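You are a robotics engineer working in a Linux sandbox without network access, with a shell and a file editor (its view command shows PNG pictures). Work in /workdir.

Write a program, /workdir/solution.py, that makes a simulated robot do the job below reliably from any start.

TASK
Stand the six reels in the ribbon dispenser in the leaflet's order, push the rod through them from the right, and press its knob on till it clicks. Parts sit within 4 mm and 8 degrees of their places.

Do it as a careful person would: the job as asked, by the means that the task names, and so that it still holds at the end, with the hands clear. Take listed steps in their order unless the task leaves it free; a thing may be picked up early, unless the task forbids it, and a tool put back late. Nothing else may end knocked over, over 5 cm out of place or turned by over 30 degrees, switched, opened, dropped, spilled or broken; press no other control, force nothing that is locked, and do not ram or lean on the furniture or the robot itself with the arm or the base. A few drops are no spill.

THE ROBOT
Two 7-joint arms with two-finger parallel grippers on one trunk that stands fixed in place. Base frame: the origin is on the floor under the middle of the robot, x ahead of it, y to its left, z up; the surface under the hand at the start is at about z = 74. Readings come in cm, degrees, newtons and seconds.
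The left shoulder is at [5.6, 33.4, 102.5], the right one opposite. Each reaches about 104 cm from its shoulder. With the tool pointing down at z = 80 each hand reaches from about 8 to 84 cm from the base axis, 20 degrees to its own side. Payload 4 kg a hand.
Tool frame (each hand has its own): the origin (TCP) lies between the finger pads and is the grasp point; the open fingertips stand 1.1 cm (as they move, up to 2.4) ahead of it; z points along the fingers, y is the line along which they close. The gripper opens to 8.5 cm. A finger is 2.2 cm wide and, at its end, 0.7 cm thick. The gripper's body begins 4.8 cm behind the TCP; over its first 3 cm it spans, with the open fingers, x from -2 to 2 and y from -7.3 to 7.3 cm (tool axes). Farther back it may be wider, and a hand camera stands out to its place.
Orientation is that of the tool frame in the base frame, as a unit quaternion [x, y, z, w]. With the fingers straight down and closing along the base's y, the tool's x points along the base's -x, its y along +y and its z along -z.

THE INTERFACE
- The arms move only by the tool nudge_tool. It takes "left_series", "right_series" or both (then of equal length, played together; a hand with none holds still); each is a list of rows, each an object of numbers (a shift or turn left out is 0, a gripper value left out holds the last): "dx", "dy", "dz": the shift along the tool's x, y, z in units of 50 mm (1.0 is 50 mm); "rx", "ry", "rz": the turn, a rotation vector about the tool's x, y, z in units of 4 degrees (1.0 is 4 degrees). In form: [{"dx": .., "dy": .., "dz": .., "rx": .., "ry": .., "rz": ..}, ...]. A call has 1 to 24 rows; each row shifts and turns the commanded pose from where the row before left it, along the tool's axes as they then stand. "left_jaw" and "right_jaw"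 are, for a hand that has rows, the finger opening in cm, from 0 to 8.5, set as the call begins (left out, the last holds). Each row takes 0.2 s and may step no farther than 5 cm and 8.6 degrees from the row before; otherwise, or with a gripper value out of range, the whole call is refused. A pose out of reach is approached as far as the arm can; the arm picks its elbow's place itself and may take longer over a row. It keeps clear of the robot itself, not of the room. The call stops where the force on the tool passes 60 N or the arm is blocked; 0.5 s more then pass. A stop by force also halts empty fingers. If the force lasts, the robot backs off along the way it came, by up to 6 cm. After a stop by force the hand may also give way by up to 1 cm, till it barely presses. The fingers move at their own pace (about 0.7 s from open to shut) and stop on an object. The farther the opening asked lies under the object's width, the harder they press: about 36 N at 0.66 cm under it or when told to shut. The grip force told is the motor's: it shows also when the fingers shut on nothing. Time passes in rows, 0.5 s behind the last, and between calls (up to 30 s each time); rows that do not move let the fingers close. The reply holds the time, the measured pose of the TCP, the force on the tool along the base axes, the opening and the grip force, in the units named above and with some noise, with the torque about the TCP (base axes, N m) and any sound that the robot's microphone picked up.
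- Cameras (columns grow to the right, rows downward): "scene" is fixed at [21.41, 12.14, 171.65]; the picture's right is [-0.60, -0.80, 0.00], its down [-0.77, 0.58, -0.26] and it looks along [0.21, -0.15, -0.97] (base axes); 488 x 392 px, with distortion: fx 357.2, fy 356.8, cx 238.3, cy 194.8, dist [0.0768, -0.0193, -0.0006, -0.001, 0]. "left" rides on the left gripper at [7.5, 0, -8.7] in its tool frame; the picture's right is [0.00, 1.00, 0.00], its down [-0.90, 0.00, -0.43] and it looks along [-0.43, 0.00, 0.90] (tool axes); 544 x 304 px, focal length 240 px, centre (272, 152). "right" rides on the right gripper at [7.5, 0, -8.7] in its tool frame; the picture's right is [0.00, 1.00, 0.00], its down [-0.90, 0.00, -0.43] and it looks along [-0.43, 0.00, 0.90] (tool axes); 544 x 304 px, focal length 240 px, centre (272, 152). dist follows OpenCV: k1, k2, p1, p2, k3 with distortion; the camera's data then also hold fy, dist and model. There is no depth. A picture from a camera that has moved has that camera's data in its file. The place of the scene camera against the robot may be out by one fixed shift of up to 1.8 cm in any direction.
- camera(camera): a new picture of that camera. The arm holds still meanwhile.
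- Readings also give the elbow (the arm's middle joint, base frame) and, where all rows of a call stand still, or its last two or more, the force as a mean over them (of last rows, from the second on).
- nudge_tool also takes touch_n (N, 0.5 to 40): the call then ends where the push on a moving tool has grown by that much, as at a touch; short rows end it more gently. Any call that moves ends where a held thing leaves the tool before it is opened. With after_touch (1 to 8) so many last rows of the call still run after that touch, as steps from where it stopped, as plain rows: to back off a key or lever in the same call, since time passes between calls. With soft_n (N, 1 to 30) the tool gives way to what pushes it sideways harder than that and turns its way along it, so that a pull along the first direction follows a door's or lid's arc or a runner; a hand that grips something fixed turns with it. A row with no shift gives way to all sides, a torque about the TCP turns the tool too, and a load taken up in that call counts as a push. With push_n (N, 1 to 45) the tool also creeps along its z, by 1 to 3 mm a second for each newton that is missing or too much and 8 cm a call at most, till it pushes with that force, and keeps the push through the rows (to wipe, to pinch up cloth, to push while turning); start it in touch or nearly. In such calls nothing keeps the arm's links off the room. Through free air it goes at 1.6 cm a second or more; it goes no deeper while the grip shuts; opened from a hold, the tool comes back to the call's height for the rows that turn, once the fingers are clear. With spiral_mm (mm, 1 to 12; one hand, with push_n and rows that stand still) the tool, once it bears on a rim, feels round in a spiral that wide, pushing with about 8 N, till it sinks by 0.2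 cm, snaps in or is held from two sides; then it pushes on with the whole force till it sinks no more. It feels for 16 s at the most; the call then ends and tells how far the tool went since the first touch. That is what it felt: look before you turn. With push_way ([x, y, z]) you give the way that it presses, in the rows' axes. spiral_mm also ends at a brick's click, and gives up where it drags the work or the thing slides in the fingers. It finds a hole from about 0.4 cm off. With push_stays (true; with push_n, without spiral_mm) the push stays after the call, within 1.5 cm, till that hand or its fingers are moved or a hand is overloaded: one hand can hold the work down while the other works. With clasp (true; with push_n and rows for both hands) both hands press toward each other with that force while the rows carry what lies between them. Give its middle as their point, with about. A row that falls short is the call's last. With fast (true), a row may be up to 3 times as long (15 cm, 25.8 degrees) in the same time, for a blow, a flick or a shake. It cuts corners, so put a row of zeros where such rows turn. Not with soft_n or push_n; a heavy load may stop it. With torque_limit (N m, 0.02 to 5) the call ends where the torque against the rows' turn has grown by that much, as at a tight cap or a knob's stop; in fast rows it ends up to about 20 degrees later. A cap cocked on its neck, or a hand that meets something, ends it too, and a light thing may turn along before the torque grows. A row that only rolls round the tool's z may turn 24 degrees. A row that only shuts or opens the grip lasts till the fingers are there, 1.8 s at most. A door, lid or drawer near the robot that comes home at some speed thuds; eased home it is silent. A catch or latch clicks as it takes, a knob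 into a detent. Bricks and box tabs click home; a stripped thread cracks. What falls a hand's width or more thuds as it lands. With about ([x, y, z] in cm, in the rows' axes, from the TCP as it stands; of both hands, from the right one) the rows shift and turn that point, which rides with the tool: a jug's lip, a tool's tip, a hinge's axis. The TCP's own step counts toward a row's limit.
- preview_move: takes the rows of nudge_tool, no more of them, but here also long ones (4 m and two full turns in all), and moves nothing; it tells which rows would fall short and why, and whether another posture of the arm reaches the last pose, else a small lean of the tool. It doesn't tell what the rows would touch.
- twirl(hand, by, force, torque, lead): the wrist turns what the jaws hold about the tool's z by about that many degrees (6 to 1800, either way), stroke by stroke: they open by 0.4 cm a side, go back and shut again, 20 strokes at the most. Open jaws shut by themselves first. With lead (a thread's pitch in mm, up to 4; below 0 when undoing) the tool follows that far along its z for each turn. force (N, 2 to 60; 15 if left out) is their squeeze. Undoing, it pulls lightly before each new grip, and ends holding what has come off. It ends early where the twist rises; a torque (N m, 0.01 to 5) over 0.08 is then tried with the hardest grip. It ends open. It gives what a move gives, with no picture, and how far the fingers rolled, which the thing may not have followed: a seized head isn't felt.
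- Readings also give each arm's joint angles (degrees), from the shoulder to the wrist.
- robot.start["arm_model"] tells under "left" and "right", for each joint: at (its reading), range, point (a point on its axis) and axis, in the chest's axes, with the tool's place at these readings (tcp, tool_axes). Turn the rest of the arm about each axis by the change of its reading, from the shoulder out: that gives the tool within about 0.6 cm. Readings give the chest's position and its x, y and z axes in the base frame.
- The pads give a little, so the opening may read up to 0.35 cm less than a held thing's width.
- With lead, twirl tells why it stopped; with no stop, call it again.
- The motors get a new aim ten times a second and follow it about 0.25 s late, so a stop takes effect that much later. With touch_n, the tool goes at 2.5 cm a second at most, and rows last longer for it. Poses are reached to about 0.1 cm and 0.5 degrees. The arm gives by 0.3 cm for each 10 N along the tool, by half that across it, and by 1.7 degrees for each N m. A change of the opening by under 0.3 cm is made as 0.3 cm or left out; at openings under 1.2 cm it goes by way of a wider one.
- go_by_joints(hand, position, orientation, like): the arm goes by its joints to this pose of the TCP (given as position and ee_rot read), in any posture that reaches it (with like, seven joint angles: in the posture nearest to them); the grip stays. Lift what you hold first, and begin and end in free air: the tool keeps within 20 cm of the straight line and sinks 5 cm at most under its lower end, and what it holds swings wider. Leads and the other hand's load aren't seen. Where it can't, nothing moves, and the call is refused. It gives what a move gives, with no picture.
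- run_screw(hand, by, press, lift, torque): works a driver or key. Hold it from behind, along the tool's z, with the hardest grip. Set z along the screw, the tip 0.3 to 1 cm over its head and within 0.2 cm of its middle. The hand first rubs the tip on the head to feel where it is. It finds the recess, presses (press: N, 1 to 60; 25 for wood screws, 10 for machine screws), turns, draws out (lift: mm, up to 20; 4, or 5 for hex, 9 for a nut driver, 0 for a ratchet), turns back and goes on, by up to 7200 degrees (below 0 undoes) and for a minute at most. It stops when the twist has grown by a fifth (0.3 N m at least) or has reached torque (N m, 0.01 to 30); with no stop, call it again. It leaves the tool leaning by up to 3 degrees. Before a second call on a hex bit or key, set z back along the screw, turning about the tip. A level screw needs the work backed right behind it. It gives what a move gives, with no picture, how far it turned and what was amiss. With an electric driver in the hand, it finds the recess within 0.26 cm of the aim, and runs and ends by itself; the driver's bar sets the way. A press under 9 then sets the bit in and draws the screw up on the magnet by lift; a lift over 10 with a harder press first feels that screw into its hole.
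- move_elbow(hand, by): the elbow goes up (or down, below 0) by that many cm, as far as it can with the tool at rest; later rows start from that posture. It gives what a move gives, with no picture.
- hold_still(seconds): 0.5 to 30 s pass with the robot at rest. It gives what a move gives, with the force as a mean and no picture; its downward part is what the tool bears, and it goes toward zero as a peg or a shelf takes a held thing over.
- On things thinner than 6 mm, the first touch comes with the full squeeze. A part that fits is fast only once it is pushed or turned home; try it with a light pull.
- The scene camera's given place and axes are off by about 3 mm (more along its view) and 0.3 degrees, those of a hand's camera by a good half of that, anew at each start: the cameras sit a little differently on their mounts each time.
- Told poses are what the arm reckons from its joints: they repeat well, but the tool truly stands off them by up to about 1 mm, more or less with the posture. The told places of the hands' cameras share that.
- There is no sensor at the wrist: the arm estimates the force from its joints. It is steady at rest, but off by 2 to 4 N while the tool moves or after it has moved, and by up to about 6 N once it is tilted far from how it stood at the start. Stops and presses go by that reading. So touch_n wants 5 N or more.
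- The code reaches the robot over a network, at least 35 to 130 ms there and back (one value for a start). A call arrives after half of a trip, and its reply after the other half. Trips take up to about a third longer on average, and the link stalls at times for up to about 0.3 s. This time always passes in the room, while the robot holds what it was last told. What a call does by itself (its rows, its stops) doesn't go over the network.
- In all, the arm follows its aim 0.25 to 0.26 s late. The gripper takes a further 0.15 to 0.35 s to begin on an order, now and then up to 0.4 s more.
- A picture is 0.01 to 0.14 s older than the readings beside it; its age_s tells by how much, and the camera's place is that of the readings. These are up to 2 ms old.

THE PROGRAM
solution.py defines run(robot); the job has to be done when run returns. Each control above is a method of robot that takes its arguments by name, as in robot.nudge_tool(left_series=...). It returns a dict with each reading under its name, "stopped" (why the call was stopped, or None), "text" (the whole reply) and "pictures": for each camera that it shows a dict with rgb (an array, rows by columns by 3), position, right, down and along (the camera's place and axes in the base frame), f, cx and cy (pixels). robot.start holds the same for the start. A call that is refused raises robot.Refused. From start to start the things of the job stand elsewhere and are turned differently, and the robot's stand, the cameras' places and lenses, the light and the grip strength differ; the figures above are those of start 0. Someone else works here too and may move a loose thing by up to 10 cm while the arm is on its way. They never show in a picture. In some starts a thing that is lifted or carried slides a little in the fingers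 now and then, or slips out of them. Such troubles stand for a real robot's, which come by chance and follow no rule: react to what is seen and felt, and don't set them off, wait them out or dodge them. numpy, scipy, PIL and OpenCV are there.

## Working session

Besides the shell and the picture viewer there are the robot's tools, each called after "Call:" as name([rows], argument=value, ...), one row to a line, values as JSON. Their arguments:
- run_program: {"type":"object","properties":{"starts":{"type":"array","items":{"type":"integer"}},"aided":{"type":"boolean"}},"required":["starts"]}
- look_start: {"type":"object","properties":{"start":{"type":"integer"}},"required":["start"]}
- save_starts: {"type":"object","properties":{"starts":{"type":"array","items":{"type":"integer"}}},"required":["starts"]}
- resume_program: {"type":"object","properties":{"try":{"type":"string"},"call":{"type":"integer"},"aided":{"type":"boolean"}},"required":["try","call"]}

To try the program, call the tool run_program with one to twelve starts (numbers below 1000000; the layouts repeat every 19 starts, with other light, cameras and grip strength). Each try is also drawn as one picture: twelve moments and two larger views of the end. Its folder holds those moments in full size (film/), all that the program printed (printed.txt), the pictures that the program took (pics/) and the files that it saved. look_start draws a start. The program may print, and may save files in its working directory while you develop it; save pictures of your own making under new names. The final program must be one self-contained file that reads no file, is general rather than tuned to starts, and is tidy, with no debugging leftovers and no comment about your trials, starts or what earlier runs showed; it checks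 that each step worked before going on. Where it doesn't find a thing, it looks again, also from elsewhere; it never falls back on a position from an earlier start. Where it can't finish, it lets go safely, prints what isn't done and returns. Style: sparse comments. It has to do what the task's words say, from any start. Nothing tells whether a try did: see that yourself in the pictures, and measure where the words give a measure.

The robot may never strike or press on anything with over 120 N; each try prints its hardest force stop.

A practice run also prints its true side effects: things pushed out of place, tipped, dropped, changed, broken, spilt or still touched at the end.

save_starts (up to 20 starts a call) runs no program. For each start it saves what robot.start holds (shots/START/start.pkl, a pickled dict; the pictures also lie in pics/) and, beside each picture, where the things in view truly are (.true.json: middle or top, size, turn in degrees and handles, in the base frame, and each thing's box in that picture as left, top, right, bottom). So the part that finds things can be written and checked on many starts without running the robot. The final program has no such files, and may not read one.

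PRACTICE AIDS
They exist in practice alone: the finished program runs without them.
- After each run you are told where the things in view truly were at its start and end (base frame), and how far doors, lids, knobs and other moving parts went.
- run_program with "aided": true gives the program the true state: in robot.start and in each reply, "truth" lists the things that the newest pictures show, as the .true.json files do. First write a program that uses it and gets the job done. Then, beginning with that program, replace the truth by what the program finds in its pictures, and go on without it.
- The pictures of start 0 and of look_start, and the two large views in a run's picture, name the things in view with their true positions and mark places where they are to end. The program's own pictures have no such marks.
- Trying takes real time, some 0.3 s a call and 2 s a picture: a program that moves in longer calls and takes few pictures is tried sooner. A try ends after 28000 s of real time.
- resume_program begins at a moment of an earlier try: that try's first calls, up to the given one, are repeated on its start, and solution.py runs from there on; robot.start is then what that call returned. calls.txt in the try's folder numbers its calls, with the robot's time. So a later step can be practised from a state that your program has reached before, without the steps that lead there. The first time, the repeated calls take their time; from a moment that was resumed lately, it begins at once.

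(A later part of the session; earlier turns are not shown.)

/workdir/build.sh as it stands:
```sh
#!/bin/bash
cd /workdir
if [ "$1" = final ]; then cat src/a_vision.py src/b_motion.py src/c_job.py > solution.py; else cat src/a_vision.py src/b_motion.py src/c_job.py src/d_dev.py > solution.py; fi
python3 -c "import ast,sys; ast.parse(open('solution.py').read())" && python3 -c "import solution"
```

Call:
run_program(starts=[62,63,64,65,66,67,68,69,70,71,72,73], aided=true)

```text
start 62: the program ran to its end; ended at 413 s after 212 calls; force stops 0; side effects: none; picture: runs/040_start62/film.png
truly, at the start (base frame, cm): ribbon dispenser middle [48.7, 6.2, 77.3], turned 94.0 degrees; white tulle reel middle [28.7, -24.1, 77.3], turned -2.0 degrees; teal tulle reel middle [30.0, 20.7, 77.3], turned -2.0 degrees; yellow satin reel middle [28.6, -29.3, 77.3], turned -2.0 degrees; pink lace reel middle [29.7, 10.3, 77.3], turned -2.0 degrees; brown velvet reel middle [28.8, -18.9, 77.3], turned -2.0 degrees; purple satin reel middle [29.8, 15.5, 77.3], turned -2.0 degrees; dispenser rod middle [36.9, -8.9, 76.6], turned 178.0 degrees; rod knob middle [37.5, 15.5, 76.2], turned 158.0 degrees; reel project board middle [38.6, -4.6, 75.3], turned -92.0 degrees; dispenser leaflet middle [70.2, -8.8, 87.3], turned -101.0 degrees
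truly, at the end (base frame, cm): ribbon dispenser middle [45.5, 6.0, 77.3], turned -92.0 degrees; white tulle reel middle [45.8, 14.6, 78.5], turned -2.0 degrees; teal tulle reel middle [45.7, 11.1, 78.5], turned -2.0 degrees; yellow satin reel middle [45.4, 7.7, 78.4], turned 178.0 degrees; pink lace reel middle [45.5, 4.4, 78.5], turned -2.0 degrees; brown velvet reel middle [45.4, 1.0, 78.4], turned -1.0 degrees; purple satin reel middle [45.3, -2.6, 78.4], turned -2.0 degrees; dispenser rod middle [45.4, 4.8, 78.4], turned 178.0 degrees; rod knob middle [45.9, 18.9, 78.4], turned 178.0 degrees
17: Setback: the fingers met something beside the dispenser.
29: Setback: the dispenser has slipped out of the right hand.
211: Done.
GOOD knob-rod 14.11 cpu 19 views 48 END snapped

start 63: the program ran to its end; ended at 370 s after 198 calls; force stops 0; side effects: none; picture: runs/040_start63/film.png
truly, at the start (base frame, cm): ribbon dispenser middle [56.2, -6.7, 77.3], turned 78.0 degrees; white tulle reel middle [39.8, -24.0, 77.3], turned 0.0 degrees; teal tulle reel middle [39.4, 20.8, 77.3], turned 0.0 degrees; yellow satin reel middle [39.8, -29.2, 77.3], turned 0.0 degrees; pink lace reel middle [39.5, 10.4, 77.3], turned 0.0 degrees; brown velvet reel middle [39.7, -18.8, 77.3], turned 0.0 degrees; purple satin reel middle [39.4, 15.6, 77.3], turned 0.0 degrees; dispenser rod middle [47.4, -8.5, 76.6], turned -180.0 degrees; rod knob middle [47.1, 15.9, 76.2], turned 160.0 degrees; reel project board middle [49.0, -4.1, 75.3], turned -90.0 degrees; dispenser leaflet middle [81.3, -3.6, 87.3], turned -78.0 degrees
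truly, at the end (base frame, cm): ribbon dispenser middle [56.2, -6.9, 77.3], turned -90.0 degrees; white tulle reel middle [56.3, 1.6, 78.4], turned 0.0 degrees; teal tulle reel middle [56.3, -1.8, 78.5], turned 0.0 degrees; yellow satin reel middle [56.3, -5.2, 78.5], turned 0.0 degrees; pink lace reel middle [56.3, -8.7, 78.5], turned 0.0 degrees; brown velvet reel middle [56.3, -12.0, 78.5], turned 0.0 degrees; purple satin reel middle [56.3, -15.4, 78.5], turned 0.0 degrees; dispenser rod middle [56.1, -8.1, 78.4], turned -180.0 degrees; rod knob middle [56.1, 5.9, 78.4], turned 180.0 degrees
197: Done.
GOOD knob-rod 14.0 cpu 10 views 44 END snapped

start 64: the program ran to its end; ended at 331 s after 195 calls; force stops 0; side effects: none; picture: runs/040_start64/film.png
truly, at the start (base frame, cm): ribbon dispenser middle [75.5, -11.7, 77.3], turned -99.0 degrees; white tulle reel middle [56.6, -37.2, 77.3], turned 1.0 degrees; teal tulle reel middle [56.2, 7.6, 77.3], turned 1.0 degrees; yellow satin reel middle [56.7, -42.4, 77.3], turned 1.0 degrees; pink lace reel middle [56.3, -2.8, 77.3], turned 1.0 degrees; brown velvet reel middle [56.6, -32.0, 77.3], turned 1.0 degrees; purple satin reel middle [56.3, 2.4, 77.3], turned 1.0 degrees; dispenser rod middle [64.3, -21.7, 76.6], turned -179.0 degrees; rod knob middle [64.0, 2.7, 76.2], turned 160.0 degrees; reel project board middle [65.8, -17.3, 75.3], turned -89.0 degrees
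truly, at the end (base frame, cm): ribbon dispenser middle [72.5, -14.3, 77.3], turned -90.0 degrees; white tulle reel middle [72.4, -5.7, 78.4], turned -180.0 degrees; teal tulle reel middle [72.4, -9.2, 78.5], turned -180.0 degrees; yellow satin reel middle [72.4, -12.6, 78.4], turned -180.0 degrees; pink lace reel middle [72.6, -16.0, 78.5], turned 0.0 degrees; brown velvet reel middle [72.4, -19.4, 78.5], turned -180.0 degrees; purple satin reel middle [72.4, -22.8, 78.5], turned -180.0 degrees; dispenser rod middle [72.6, -15.4, 78.4], turned -180.0 degrees; rod knob middle [72.5, -1.4, 78.4], turned -180.0 degrees
194: Done.
GOOD knob-rod 14.0 cpu 13 views 44 END snapped

start 65: the program ran to its end; ended at 341 s after 191 calls; force stops 0; side effects: none; picture: runs/040_start65/film.png
truly, at the start (base frame, cm): ribbon dispenser middle [56.1, 0.0, 77.3], turned 83.0 degrees; white tulle reel middle [40.1, -30.7, 77.3], turned 3.0 degrees; teal tulle reel middle [38.0, 14.1, 77.3], turned 3.0 degrees; yellow satin reel middle [40.3, -35.9, 77.3], turned 3.0 degrees; pink lace reel middle [38.5, 3.7, 77.3], turned 3.0 degrees; brown velvet reel middle [39.9, -25.5, 77.3], turned 3.0 degrees; purple satin reel middle [38.3, 8.9, 77.3], turned 3.0 degrees; dispenser rod middle [47.2, -14.9, 76.6], turned -177.0 degrees; rod knob middle [46.0, 9.5, 76.2], turned 162.0 degrees; reel project board middle [48.5, -10.4, 75.3], turned -87.0 degrees; dispenser leaflet middle [77.7, -0.4, 87.3], turned -94.0 degrees
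truly, at the end (base frame, cm): ribbon dispenser middle [56.3, -0.3, 77.3], turned -88.0 degrees; white tulle reel middle [56.1, 8.2, 78.4], turned 2.0 degrees; teal tulle reel middle [56.2, 4.9, 78.5], turned 2.0 degrees; yellow satin reel middle [56.1, 1.4, 78.5], turned -178.0 degrees; pink lace reel middle [56.5, -2.0, 78.5], turned 2.0 degrees; brown velvet reel middle [56.7, -5.3, 78.5], turned 2.0 degrees; purple satin reel middle [56.7, -8.7, 78.5], turned 2.0 degrees; dispenser rod middle [56.4, -1.5, 78.4], turned -178.0 degrees; rod knob middle [55.8, 12.5, 78.4], turned -178.0 degrees
190: Done.
GOOD knob-rod 14.01 cpu 9 views 44 END snapped

start 66: the program ran to its end; ended at 313 s after 180 calls; force stops 0; side effects: none; picture: runs/040_start66/film.png
truly, at the start (base frame, cm): ribbon dispenser middle [63.7, -5.3, 77.3], turned -89.0 degrees; white tulle reel middle [42.4, -35.5, 77.3], turned -3.0 degrees; teal tulle reel middle [44.8, 9.3, 77.3], turned -3.0 degrees; yellow satin reel middle [42.2, -40.7, 77.3], turned -3.0 degrees; pink lace reel middle [44.2, -1.1, 77.3], turned -3.0 degrees; brown velvet reel middle [42.7, -30.3, 77.3], turned -3.0 degrees; purple satin reel middle [44.5, 4.1, 77.3], turned -3.0 degrees; dispenser rod middle [51.0, -20.5, 76.6], turned 177.0 degrees; rod knob middle [52.2, 3.9, 76.2], turned 157.0 degrees; reel project board middle [52.8, -16.2, 75.3], turned -93.0 degrees; dispenser leaflet middle [84.1, -14.8, 87.3], turned -94.0 degrees
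truly, at the end (base frame, cm): ribbon dispenser middle [63.7, -5.4, 77.3], turned -89.0 degrees; white tulle reel middle [63.7, 3.1, 78.5], turned 1.0 degrees; teal tulle reel middle [63.7, -0.3, 78.5], turned 1.0 degrees; yellow satin reel middle [63.6, -3.7, 78.5], turned -178.0 degrees; pink lace reel middle [63.9, -7.0, 78.5], turned 1.0 degrees; brown velvet reel middle [63.7, -10.5, 78.5], turned -178.0 degrees; purple satin reel middle [64.0, -13.9, 78.5], turned 1.0 degrees; dispenser rod middle [63.8, -6.6, 78.4], turned -179.0 degrees; rod knob middle [63.5, 7.4, 78.4], turned -179.0 degrees
179: Done.
GOOD knob-rod 14.0 cpu 15 views 43 END snapped

start 67: the program ran to its end; ended at 357 s after 185 calls; force stops 0; side effects: none; picture: runs/040_start67/film.png
truly, at the start (base frame, cm): ribbon dispenser middle [54.3, 1.4, 77.3], turned 86.0 degrees; white tulle reel middle [34.6, -31.2, 77.3], turned 3.0 degrees; teal tulle reel middle [32.6, 13.6, 77.3], turned 3.0 degrees; yellow satin reel middle [34.8, -36.4, 77.3], turned 3.0 degrees; pink lace reel middle [33.1, 3.2, 77.3], turned 3.0 degrees; brown velvet reel middle [34.4, -26.0, 77.3], turned 3.0 degrees; purple satin reel middle [32.9, 8.4, 77.3], turned 3.0 degrees; dispenser rod middle [41.7, -15.5, 76.6], turned -177.0 degrees; rod knob middle [40.6, 9.0, 76.2], turned 162.0 degrees; reel project board middle [43.1, -11.0, 75.3], turned -87.0 degrees; dispenser leaflet middle [75.4, -1.4, 87.3], turned -92.0 degrees
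truly, at the end (base frame, cm): ribbon dispenser middle [52.8, 0.2, 77.3], turned -87.0 degrees; white tulle reel middle [52.5, 8.7, 78.5], turned 3.0 degrees; teal tulle reel middle [52.4, 5.3, 78.4], turned -177.0 degrees; yellow satin reel middle [52.8, 2.0, 78.5], turned 3.0 degrees; pink lace reel middle [52.9, -1.5, 78.5], turned 3.0 degrees; brown velvet reel middle [52.9, -4.9, 78.5], turned -177.0 degrees; purple satin reel middle [53.3, -8.3, 78.4], turned 3.0 degrees; dispenser rod middle [52.9, -0.9, 78.4], turned -177.0 degrees; rod knob middle [52.3, 13.1, 78.4], turned -178.0 degrees
184: Done.
GOOD knob-rod 14.01 cpu 17 views 44 END snapped

start 68: the program ran to its end; ended at 305 s after 174 calls; force stops 0; side effects: none; picture: runs/040_start68/film.png
truly, at the start (base frame, cm): ribbon dispenser middle [46.5, -12.5, 77.3], turned -89.0 degrees; white tulle reel middle [28.3, -36.0, 77.3], turned 1.0 degrees; teal tulle reel middle [27.9, 8.8, 77.3], turned 1.0 degrees; yellow satin reel middle [28.4, -41.2, 77.3], turned 1.0 degrees; pink lace reel middle [28.0, -1.6, 77.3], turned 1.0 degrees; brown velvet reel middle [28.3, -30.8, 77.3], turned 1.0 degrees; purple satin reel middle [27.9, 3.6, 77.3], turned 1.0 degrees; dispenser rod middle [36.0, -20.5, 76.6], turned -179.0 degrees; rod knob middle [35.6, 3.9, 76.2], turned 160.0 degrees; dispenser leaflet middle [66.9, -16.2, 87.3], turned -98.0 degrees; reel project board middle [37.5, -16.1, 75.3], turned -89.0 degrees
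truly, at the end (base frame, cm): ribbon dispenser middle [46.4, -12.6, 77.3], turned -89.0 degrees; white tulle reel middle [46.4, -4.1, 78.5], turned 1.0 degrees; teal tulle reel middle [46.5, -7.5, 78.4], turned 1.0 degrees; yellow satin reel middle [46.2, -10.9, 78.4], turned -179.0 degrees; pink lace reel middle [46.6, -14.2, 78.4], turned 1.0 degrees; brown velvet reel middle [46.3, -17.7, 78.4], turned -179.0 degrees; purple satin reel middle [46.7, -21.1, 78.4], turned 1.0 degrees; dispenser rod middle [46.4, -13.7, 78.4], turned -179.0 degrees; rod knob middle [46.2, 0.3, 78.4], turned -179.0 degrees
173: Done.
GOOD knob-rod 14.0 cpu 10 views 43 END snapped

start 69: the program ran to its end; ended at 302 s after 175 calls; force stops 0; side effects: none; picture: runs/040_start69/film.png
truly, at the start (base frame, cm): ribbon dispenser middle [57.1, -9.7, 77.3], turned -91.0 degrees; white tulle reel middle [38.1, -32.5, 77.3], turned -1.0 degrees; teal tulle reel middle [39.3, 12.3, 77.3], turned -1.0 degrees; yellow satin reel middle [38.0, -37.7, 77.3], turned -1.0 degrees; pink lace reel middle [39.0, 1.9, 77.3], turned -1.0 degrees; brown velvet reel middle [38.3, -27.3, 77.3], turned -1.0 degrees; purple satin reel middle [39.1, 7.1, 77.3], turned -1.0 degrees; dispenser rod middle [46.3, -17.3, 76.6], turned 179.0 degrees; rod knob middle [46.8, 7.1, 76.2], turned 158.0 degrees; reel project board middle [48.0, -12.9, 75.3], turned -91.0 degrees; dispenser leaflet middle [81.0, -7.4, 87.3], turned -107.0 degrees
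truly, at the end (base frame, cm): ribbon dispenser middle [57.1, -9.8, 77.3], turned -91.0 degrees; white tulle reel middle [57.5, -1.2, 78.4], turned -1.0 degrees; teal tulle reel middle [57.3, -4.6, 78.5], turned -1.0 degrees; yellow satin reel middle [57.3, -8.0, 78.4], turned -1.0 degrees; pink lace reel middle [57.2, -11.5, 78.4], turned -1.0 degrees; brown velvet reel middle [56.9, -14.9, 78.5], turned 179.0 degrees; purple satin reel middle [57.1, -18.3, 78.4], turned -1.0 degrees; dispenser rod middle [57.1, -10.9, 78.4], turned 179.0 degrees; rod knob middle [57.4, 3.1, 78.4], turned 179.0 degrees
174: Done.
GOOD knob-rod 14.0 cpu 9 views 43 END snapped

start 70: the program ran to its end; ended at 319 s after 182 calls; force stops 0; side effects: none; picture: runs/040_start70/film.png
truly, at the start (base frame, cm): ribbon dispenser middle [47.1, -2.2, 77.3], turned -79.0 degrees; white tulle reel middle [27.1, -27.3, 77.3], turned -3.0 degrees; teal tulle reel middle [29.5, 17.4, 77.3], turned -3.0 degrees; yellow satin reel middle [26.9, -32.5, 77.3], turned -3.0 degrees; pink lace reel middle [28.9, 7.0, 77.3], turned -3.0 degrees; brown velvet reel middle [27.4, -22.1, 77.3], turned -3.0 degrees; purple satin reel middle [29.2, 12.2, 77.3], turned -3.0 degrees; dispenser rod middle [35.7, -12.4, 76.6], turned 177.0 degrees; rod knob middle [36.9, 12.1, 76.2], turned 157.0 degrees; reel project board middle [37.5, -8.0, 75.3], turned -93.0 degrees; dispenser leaflet middle [66.3, 2.8, 87.3], turned -92.0 degrees
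truly, at the end (base frame, cm): ribbon dispenser middle [47.1, -2.2, 77.3], turned -93.0 degrees; white tulle reel middle [47.4, 6.2, 78.5], turned 177.0 degrees; teal tulle reel middle [47.5, 2.9, 78.4], turned -3.0 degrees; yellow satin reel middle [47.0, -0.4, 78.5], turned 177.0 degrees; pink lace reel middle [47.1, -3.9, 78.5], turned -3.0 degrees; brown velvet reel middle [46.6, -7.3, 78.4], turned 177.0 degrees; purple satin reel middle [46.8, -10.6, 78.4], turned -3.0 degrees; dispenser rod middle [46.9, -3.4, 78.4], turned 177.0 degrees; rod knob middle [47.6, 10.6, 78.4], turned 177.0 degrees
181: Done.
GOOD knob-rod 14.02 cpu 10 views 46 END snapped

start 71: the program ran to its end; ended at 296 s after 174 calls; force stops 0; side effects: none; picture: runs/040_start71/film.png
truly, at the start (base frame, cm): ribbon dispenser middle [56.0, -11.1, 77.3], turned -90.0 degrees; white tulle reel middle [37.8, -34.5, 77.3], turned 0.0 degrees; teal tulle reel middle [37.6, 10.3, 77.3], turned 0.0 degrees; yellow satin reel middle [37.8, -39.7, 77.3], turned 0.0 degrees; pink lace reel middle [37.6, -0.1, 77.3], turned 0.0 degrees; brown velvet reel middle [37.7, -29.3, 77.3], turned 0.0 degrees; purple satin reel middle [37.6, 5.1, 77.3], turned 0.0 degrees; dispenser rod middle [45.5, -19.1, 76.6], turned -180.0 degrees; rod knob middle [45.3, 5.4, 76.2], turned 160.0 degrees; reel project board middle [47.1, -14.7, 75.3], turned -90.0 degrees
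truly, at the end (base frame, cm): ribbon dispenser middle [56.1, -11.6, 77.3], turned -90.0 degrees; white tulle reel middle [56.2, -3.0, 78.5], turned 0.0 degrees; teal tulle reel middle [56.2, -6.4, 78.4], turned 0.0 degrees; yellow satin reel middle [56.3, -9.9, 78.4], turned 0.0 degrees; pink lace reel middle [56.3, -13.3, 78.4], turned 0.0 degrees; brown velvet reel middle [56.3, -16.6, 78.4], turned 0.0 degrees; purple satin reel middle [56.3, -20.0, 78.5], turned 0.0 degrees; dispenser rod middle [56.1, -12.7, 78.4], turned -180.0 degrees; rod knob middle [56.1, 1.3, 78.4], turned 180.0 degrees
173: Done.
GOOD knob-rod 14.0 cpu 10 views 43 END snapped

start 72: the program ran to its end; ended at 334 s after 185 calls; force stops 0; side effects: none; picture: runs/040_start72/film.png
truly, at the start (base frame, cm): ribbon dispenser middle [48.5, -13.7, 77.3], turned -104.0 degrees; white tulle reel middle [27.4, -36.3, 77.3], turned -3.0 degrees; teal tulle reel middle [29.5, 8.5, 77.3], turned -3.0 degrees; yellow satin reel middle [27.2, -41.5, 77.3], turned -3.0 degrees; pink lace reel middle [29.0, -1.9, 77.3], turned -3.0 degrees; brown velvet reel middle [27.7, -31.1, 77.3], turned -3.0 degrees; purple satin reel middle [29.2, 3.3, 77.3], turned -3.0 degrees; dispenser rod middle [35.9, -21.3, 76.6], turned 177.0 degrees; rod knob middle [36.9, 3.2, 76.2], turned 157.0 degrees; reel project board middle [37.7, -16.9, 75.3], turned -93.0 degrees; dispenser leaflet middle [70.3, -9.6, 87.3], turned -81.0 degrees
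truly, at the end (base frame, cm): ribbon dispenser middle [47.9, -13.7, 77.3], turned -92.0 degrees; white tulle reel middle [48.2, -5.2, 78.4], turned 178.0 degrees; teal tulle reel middle [48.2, -8.7, 78.5], turned -2.0 degrees; yellow satin reel middle [47.9, -12.0, 78.5], turned 177.0 degrees; pink lace reel middle [48.0, -15.4, 78.5], turned -2.0 degrees; brown velvet reel middle [47.8, -18.8, 78.4], turned -2.0 degrees; purple satin reel middle [47.7, -22.2, 78.5], turned -2.0 degrees; dispenser rod middle [47.8, -14.9, 78.4], turned 178.0 degrees; rod knob middle [48.4, -0.9, 78.4], turned 177.0 degrees
184: Done.
GOOD knob-rod 14.01 cpu 10 views 44 END snapped

start 73: the program ran to its end; ended at 380 s after 199 calls; force stops 0; side effects: none; picture: runs/040_start73/film.png
truly, at the start (base frame, cm): ribbon dispenser middle [61.9, -2.2, 77.3], turned -108.0 degrees; white tulle reel middle [44.5, -33.4, 77.3], turned -1.0 degrees; teal tulle reel middle [45.1, 11.4, 77.3], turned -1.0 degrees; yellow satin reel middle [44.4, -38.6, 77.3], turned -1.0 degrees; pink lace reel middle [45.0, 1.0, 77.3], turned -1.0 degrees; brown velvet reel middle [44.6, -28.2, 77.3], turned -1.0 degrees; purple satin reel middle [45.1, 6.2, 77.3], turned -1.0 degrees; dispenser rod middle [52.5, -18.1, 76.6], turned 179.0 degrees; rod knob middle [52.8, 6.3, 76.2], turned 159.0 degrees; reel project board middle [54.1, -13.8, 75.3], turned -91.0 degrees; dispenser leaflet middle [84.0, -11.5, 87.3], turned -91.0 degrees
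truly, at the end (base frame, cm): ribbon dispenser middle [62.3, -3.1, 77.3], turned -91.0 degrees; white tulle reel middle [62.4, 5.4, 78.4], turned 178.0 degrees; teal tulle reel middle [62.5, 1.9, 78.5], turned -1.0 degrees; yellow satin reel middle [62.2, -1.4, 78.5], turned 179.0 degrees; pink lace reel middle [62.1, -4.8, 78.4], turned 179.0 degrees; brown velvet reel middle [62.0, -8.3, 78.4], turned 179.0 degrees; purple satin reel middle [61.9, -11.7, 78.4], turned 179.0 degrees; dispenser rod middle [62.3, -4.3, 78.4], turned 178.0 degrees; rod knob middle [62.7, 9.7, 78.4], turned 178.0 degrees
198: Done.
GOOD knob-rod 14.01 cpu 18 views 50 END snapped
```

```bash
cd /workdir && grep -v "spot" runs/040_start62/log.txt | cut -c1-250 | sed -n 1,45p; for s in 73 63; do echo == $s; grep -E "measure_rod|feed_rod|slide|tip_aside|heard" runs/040_start$s/log.txt | cut -c1-150; done
```

```text
[0] settle
[1] settle
   find_board (v0, v1) ([38.61 -4.68 74.58] yaw -1.6 rise 0.0, 0.78) TRUE [38.6, -4.6, 75.3] -92.0 0
   find_board (v2) ([38.64 -4.62 74.53] yaw -1.6 rise 0.0, 0.82) TRUE [38.6, -4.6, 75.3] -92.0 0
[5] read_leaflet
   read_order v3 (white, teal, yellow, pink, brown, purple)
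   read_order v4 (white, teal, yellow, pink, brown, purple)
[9] search_dispenser right
   find_dispenser (v5) ([48.72  6.2  78.43] yaw -176.1 rise -0.0, 0.94) TRUE [48.7, 6.2, 77.3] 94.0 0
[11] straighten
   follow_dispenser (v6) ([48.76  6.2  78.43] yaw -176.2 rise -0.0, 0.89) TRUE [48.7, 6.2, 77.3] 94.0 0
[13] take right dispenser
      !16 ["stopped in row 6 (right hand): the force on the tool changed by as much as was asked; the commanded pose now lies on the row's line, as far along as the tool got"] [-9.3, 6.8, -0.3, 104.4, 0.1, 68.5, 99.3] [60.0, 54.7, 34.1, 76.7, -32.6, 
Setback: the fingers met something beside the dispenser.
[17] put_back left
[18] put_back right
[19] search_dispenser right
   find_dispenser (v7) ([45.08 12.98 78.43] yaw -176.3 rise -0.0, 0.82) TRUE [45.0, 13.0, 77.3] 94.0 0
[22] straighten
   follow_dispenser (v8) ([45.06 12.96 78.43] yaw -176.3 rise -0.0, 0.86) TRUE [45.0, 13.0, 77.3] 94.0 0
[24] take right dispenser
   set_jaw 6.00 6.80 26.50
      !29 ['stopped in row 5 (right hand): the held thing left the tool; the commanded pose is now the measured one'] [-9.3, 6.8, -0.3, 104.4, 0.0, 68.5, 99.3] [67.4, 52.7, 38.4, 74.3, -33.5, 63.9, -112.0]
Setback: the dispenser has slipped out of the right hand.
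[29] put_back left
[30] put_back right
[31] search_dispenser right
   find_dispenser (v9) ([45.12 13.01 78.43] yaw -176.4 rise 0.0, 0.81) TRUE [45.1, 13.0, 77.3] 94.0 0
[34] straighten
   follow_dispenser (v10) ([45.13 12.97 78.43] yaw -176.3 rise 0.0, 0.86) TRUE [45.1, 13.0, 77.3] 94.0 0
[36] take right dispenser
   set_jaw 6.00 6.80 29.60
   set_jaw 8.50 8.53 0.00
   follow_dispenser (v11) ([45.5   6.03 78.43] yaw -1.6 rise 0.0, 0.88) TRUE [45.5, 6.1, 77.3] -92.0 0
[47] stand_reel 0
[50] take left white
   set_jaw 1.20 2.00 33.40
   follow_dispenser (v13) ([45.46  6.05 78.43] yaw -1.7 rise 0.0, 0.92) TRUE [45.5, 6.1, 77.3] -92.0 0
   set_jaw 2.50 2.44 0.10
   follow_dispenser (v14) ([45.42  6.02 78.43] yaw -1.6 rise -0.0, 0.82) TRUE [45.5, 6.1, 77.3] -92.0 0
   filled v14 white 1.00
[61] stand_reel 1
[63] take left teal
   set_jaw 1.20 2.00 26.30
   follow_dispenser (v16) ([45.42  6.03 78.43] yaw -1.7 rise -0.0, 0.94) TRUE [45.5, 6.1, 77.3] -92.0 0
== 73
   measure_rod 0.17 [  0.04 -14.43   0.16] yaw -0.4 rise 0.2
   measure_rod 0.09 [  0.07 -12.3   -0.07] yaw -0.1 rise -0.0
   slide right -10.70 -10.75 (0.20, -0.60, -0.80)
   feed_rod -10.70 True -10.74
   slide right -4 -3.99 (0.80, -0.20, -1.10)
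   feed_rod -4 True -3.99
   slide right 3 2.93 (-1.20, -1.00, -1.00)
   feed_rod 3 True 2.93
   slide right 10.20 10.16 (-0.40, -1.40, -0.40)
   feed_rod 10.20 True 10.16
   slide right 11.90 11.95 (1.30, -2.50, -3.10)
   feed_rod 11.90 True 11.95
   slide right 12.85 12.86 (-0.70, 0.20, -2.30)
   tip_aside 0.08
   slide left 13.08 13.04 (-0.20, -0.70, 1.00)
      !184 ['heard: snap'] [43.9, 61.4, 48.8, 66.0, -43.7, 70.5, -86.6] [13.9, 49.6, 11.7, 80.4, -29.8, 52.3, -79.6]
== 63
   measure_rod 1.37 [  0.01 -14.16  -1.37] yaw -0.2 rise -3.0
   measure_rod 0.10 [ -0.03 -12.52  -0.09] yaw 0.2 rise -0.2
   slide right -10.70 -10.62 (2.10, -1.10, 0.60)
   feed_rod -10.70 True -10.63
   slide right -4 -3.99 (1.10, -0.60, -0.20)
   feed_rod -4 True -4.04
   slide right 3 3.05 (1.50, -2.50, -0.50)
   feed_rod 3 True 3.05
   slide right 10.20 10.18 (1.60, -0.90, 0.30)
   feed_rod 10.20 True 10.18
   slide right 11.90 11.92 (0.60, -2.10, 0.00)
   feed_rod 11.90 True 11.92
   slide right 12.85 12.84 (1.60, -1.90, 0.30)
   tip_aside -0.10
   slide left 13.09 13.13 (-0.30, -0.20, -0.70)
      !184 ['heard: snap'] [53.8, 57.8, 50.6, 77.4, -44.6, 65.9, -88.8] [4.6, 43.9, 4.2, 94.4, -30.1, 45.1, -69.5]
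```

```bash
cd /workdir && cp -r src src_v7 && ./build.sh final && wc -l solution.py && grep -nE "truth|open\(|pickle|import " solution.py && sed -n '/def survey/,/# The rod/p' solution.py && sed -n '/# The whole job/,$p' solution.py
```

```text
1427 solution.py
6:import collections
7:import contextlib
8:import itertools
10:import cv2
11:import numpy as np
12:from scipy.optimize import linear_sum_assignment
13:from scipy.spatial.transform import Rotation
    def survey(self, name, point):
        """The pose of a reel that may have fallen, or None."""
        hand, views = self.call_up(self.left if point[1] > self.board[1, 3] + 8 else self.right), []
        for y, yaw in ((7, 0), (-7, 0), (0, 90 * hand.sign)):
            hand.travel(hand.easy(shift(*point), facing((0, y, 10.5), yaw)), jaw=OPEN)
            views.append(self.look(hand))
        return find_fallen(views, SHAPES[name], point)

    def strayed(self, name):
        """The pose of a reel that has dropped into the dispenser, or None."""
        view = self.look_into(self.right)
        points = [view.on_level(centre, self.dispenser[2, 3] + 1) for _, centre in patches(view, name, 500, thinnest=7)]
        reel = next((self.survey(name, point) for point in points if self.in_dispenser(point, 3)), None)
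        for index in sorted(set(range(6)) - self.seated):
            fits = reel is None or apart(reel, self.dispenser @ self.slot(index))[0] < 1.1 and abs(rise_of(reel)) < 20
            if fits and self.stands(self.call_up(self.right), name, index):
                return self.dispenser @ self.slot(index)
        return reel

    def draw_aside(self, hand, x, y, way):
        """Drag what lies at a place in the dispenser along it, with the shut fingertips."""
        touch = hand.easy(self.dispenser @ shift(x, y), facing((0, 0, 0.6), 0) @ back(fingertip(0)))
        self.call_up(hand).travel(touch @ back(3), jaw=0)
        hand.move(touch, step=0.3, touch_n=5)
        hand.move(shift(*self.dispenser[:3, 1] * way) @ hand.aim, step=0.3)
        hand.go(hand.aim @ back(4))

    def lift_out(self, name, reel):
        """Lay a reel that lies across the dispenser's slots on the board, or first make room for the fingers."""
        hand, width = self.right, 2 * REEL_RADIUS + 0.25
        x, y, _ = carry(inverse(self.dispenser), origin(reel))
        faces = [self.slot(index)[1, 3] + s * REEL_WIDTH / 2 for index in self.seated for s in (1, -1)]
        room = min((y - face for face in (*faces, HALF_LENGTH - WALL, WALL - HALF_LENGTH)), key=abs)
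        if abs(room) < width / 2 + 1.2:
            self.draw_aside(hand, x, y, 1.6 * np.sign(room))
            return
        relative = facing((0, 0, -0.8), 0) @ back(fingertip(width))
        grasp = hand.easy(self.dispenser @ shift(x, y), relative)
        self.take(hand, name, reel, grasp, width + 0.5 + 0.3 * (self.handled[name] % 2), width, leeway=3)
        hand.taken_at = hand.easy(self.board @ shift(-9, -2, 1.7), relative)
        self.put_back(hand)
        self.seen[name] = self.board @ shift(-9, -2, 1)

    def locate_reel(self, name, goal):
        if self.seen.get(name) is None:
            if self.handled[name] and (reel := self.strayed(name)) is not None:
                return reel
            self.seen[name] = self.search(self.right, name)
        if self.handled[name] or abs(rise_of(self.seen[name])) > 30:
            return self.survey(name, origin(self.seen.pop(name)))
        hand = self.handiest(self.seen[name], goal)
        reel, _ = self.close_in(hand, name, lambda pose: hand.easy(shift(*origin(pose)), REEL_GRIP @ back(6.7)))
        return reel if abs(rise_of(reel)) < 12 else self.survey(name, origin(reel))

    def take_reel(self, name, index):
        """Returns the hand that holds it, or None if it stands in its slot already."""
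        for _ in range(5):
            goal = self.dispenser @ self.slot(index)
            reel = self.locate_reel(name, goal)
            if reel is None:
                continue
            if np.allclose(reel, self.dispenser @ self.slot(index)):
                return None
            inside = self.in_dispenser(origin(reel), 0)
            if abs(rise_of(reel)) > (50 if inside else (35, 50, 15)[self.handled[name] // 2 % 3]):
                (self.lift_out if inside else self.turn_over)(name, reel)
                continue
            hand, grip = self.handiest(reel, goal), REEL_GRIP @ back(0.8 * inside)
            flip = 180 * (abs(wrap(yaw_of(reel) - 70 * hand.sign)) > 90)
            grasp = hand.easy(placed(origin(reel), yaw_of(reel), rise_of(reel)) @ spin(Z * flip), grip)
            jaw = REEL_WIDTH + ((0.9, 0.5)[self.handled[name] % 2] if inside else (2, 2, 0.9)[self.handled[name] % 3])
            self.take(hand, name, grasp @ inverse(grip), grasp, jaw, REEL_WIDTH, leeway=3 if inside else 1)
            return hand
        raise Trouble(f"can't pick the {name} reel up")

    def stand_reel(self, index):
        name = self.order[index]
        hand = self.take_reel(name, index)
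        if hand is None:
            return

        def over(height):
            return hand.easy(shift(0, 0, height) @ self.dispenser @ self.slot(index), inverse(hand.grip))

        self.hover(hand, lambda: over(7))
        hand.go(over(6))
        # A reel that has slid down in the fingers meets the floor early.
        if not hand.move(over(DROP), step=1, touch_n=8) and apart(hand.pose, over(DROP))[0] > 1.4:
            raise Trouble(f"the {name} reel doesn't go into its slot")
        self.release(hand, REEL_WIDTH + 0.5)
        if not self.stands(hand, name, index):
            raise Trouble(f"the {name} reel doesn't stand in its slot")

    def stands(self, hand, name, index):
        """Whether a reel stands in a slot. It is viewed aslant, so that an empty slot shows wood."""
        view = self.hover(hand, lambda: hand.easy(self.dispenser @ self.slot(index), shift(0, 5, 7.2) @ REEL_GRIP))
        return filled(view, name, self.dispenser @ self.slot(index)) > 0.65

    # The rod
    # The whole job

    def work(self):
        if self.board is None:
            self.find_board()
        if self.order is None:
            self.read_leaflet()
        if not self.rod_in:
            view = self.search_dispenser(self.right)
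            self.seen = {name: self.spot(view, name) for name in SHAPES}
            self.straighten()
            if self.seated:
                view = self.look_into(self.right)
                self.seated = {index for index in self.seated if self.shows_reel(view, index)}
            for index in sorted(set(range(6)) - self.seated):
                self.stand_reel(index)
                self.seated.add(index)
            self.bring_rod()
        elif not self.right.load:
            self.retake_rod()
        if not self.threaded:
            self.thread_rod()
        self.press_knob()

    def inspect(self):
        """Which parts are not seen in their places."""
        view = self.look_into(self.left)
        missing = [f"the {name} reel" for index, name in enumerate(self.order) if not self.shows_reel(view, index)]
        ends = ("rod", "brown", -HALF_LENGTH - 1.9, HANDLE_RADIUS), ("knob", "red", KNOB_SEAT + 0.3, KNOB_RADIUS)
        return missing + [f"the {name}" for name, tint, y, radius in ends
                          if filled(view, tint, self.dispenser @ shift(0, y), radius) < 0.4]

    def undone(self):
        steps = [(f"the reel for slot {index + 1}", index in self.seated) for index in range(6)]
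        return [name for name, done in (*steps, ("the rod", self.threaded), ("the knob", self.snapped)) if not done]


def run(robot):
    job, setbacks = Job(robot), collections.Counter()
    while job.undone() and setbacks[len(job.undone())] < TRIES:
        try:
            job.work()
        except Trouble as trouble:
            print(f"Setback: {trouble}.")
            setbacks[len(job.undone())] += 1
            job.put_back(job.left)
            if not job.rod_in:
                job.put_back(job.right)
    for hand in (job.left, job.right):
        job.put_back(hand)
    undone = job.undone()
    try:
        undone = undone or job.inspect()
        if job.board is not None:
            for hand in (job.left, job.right):
                job.park(hand)
    except Trouble as trouble:
        print(f"Last look: {trouble}.")
    print("Not done: " + ", ".join(undone) + "." if undone else "Done.")
```

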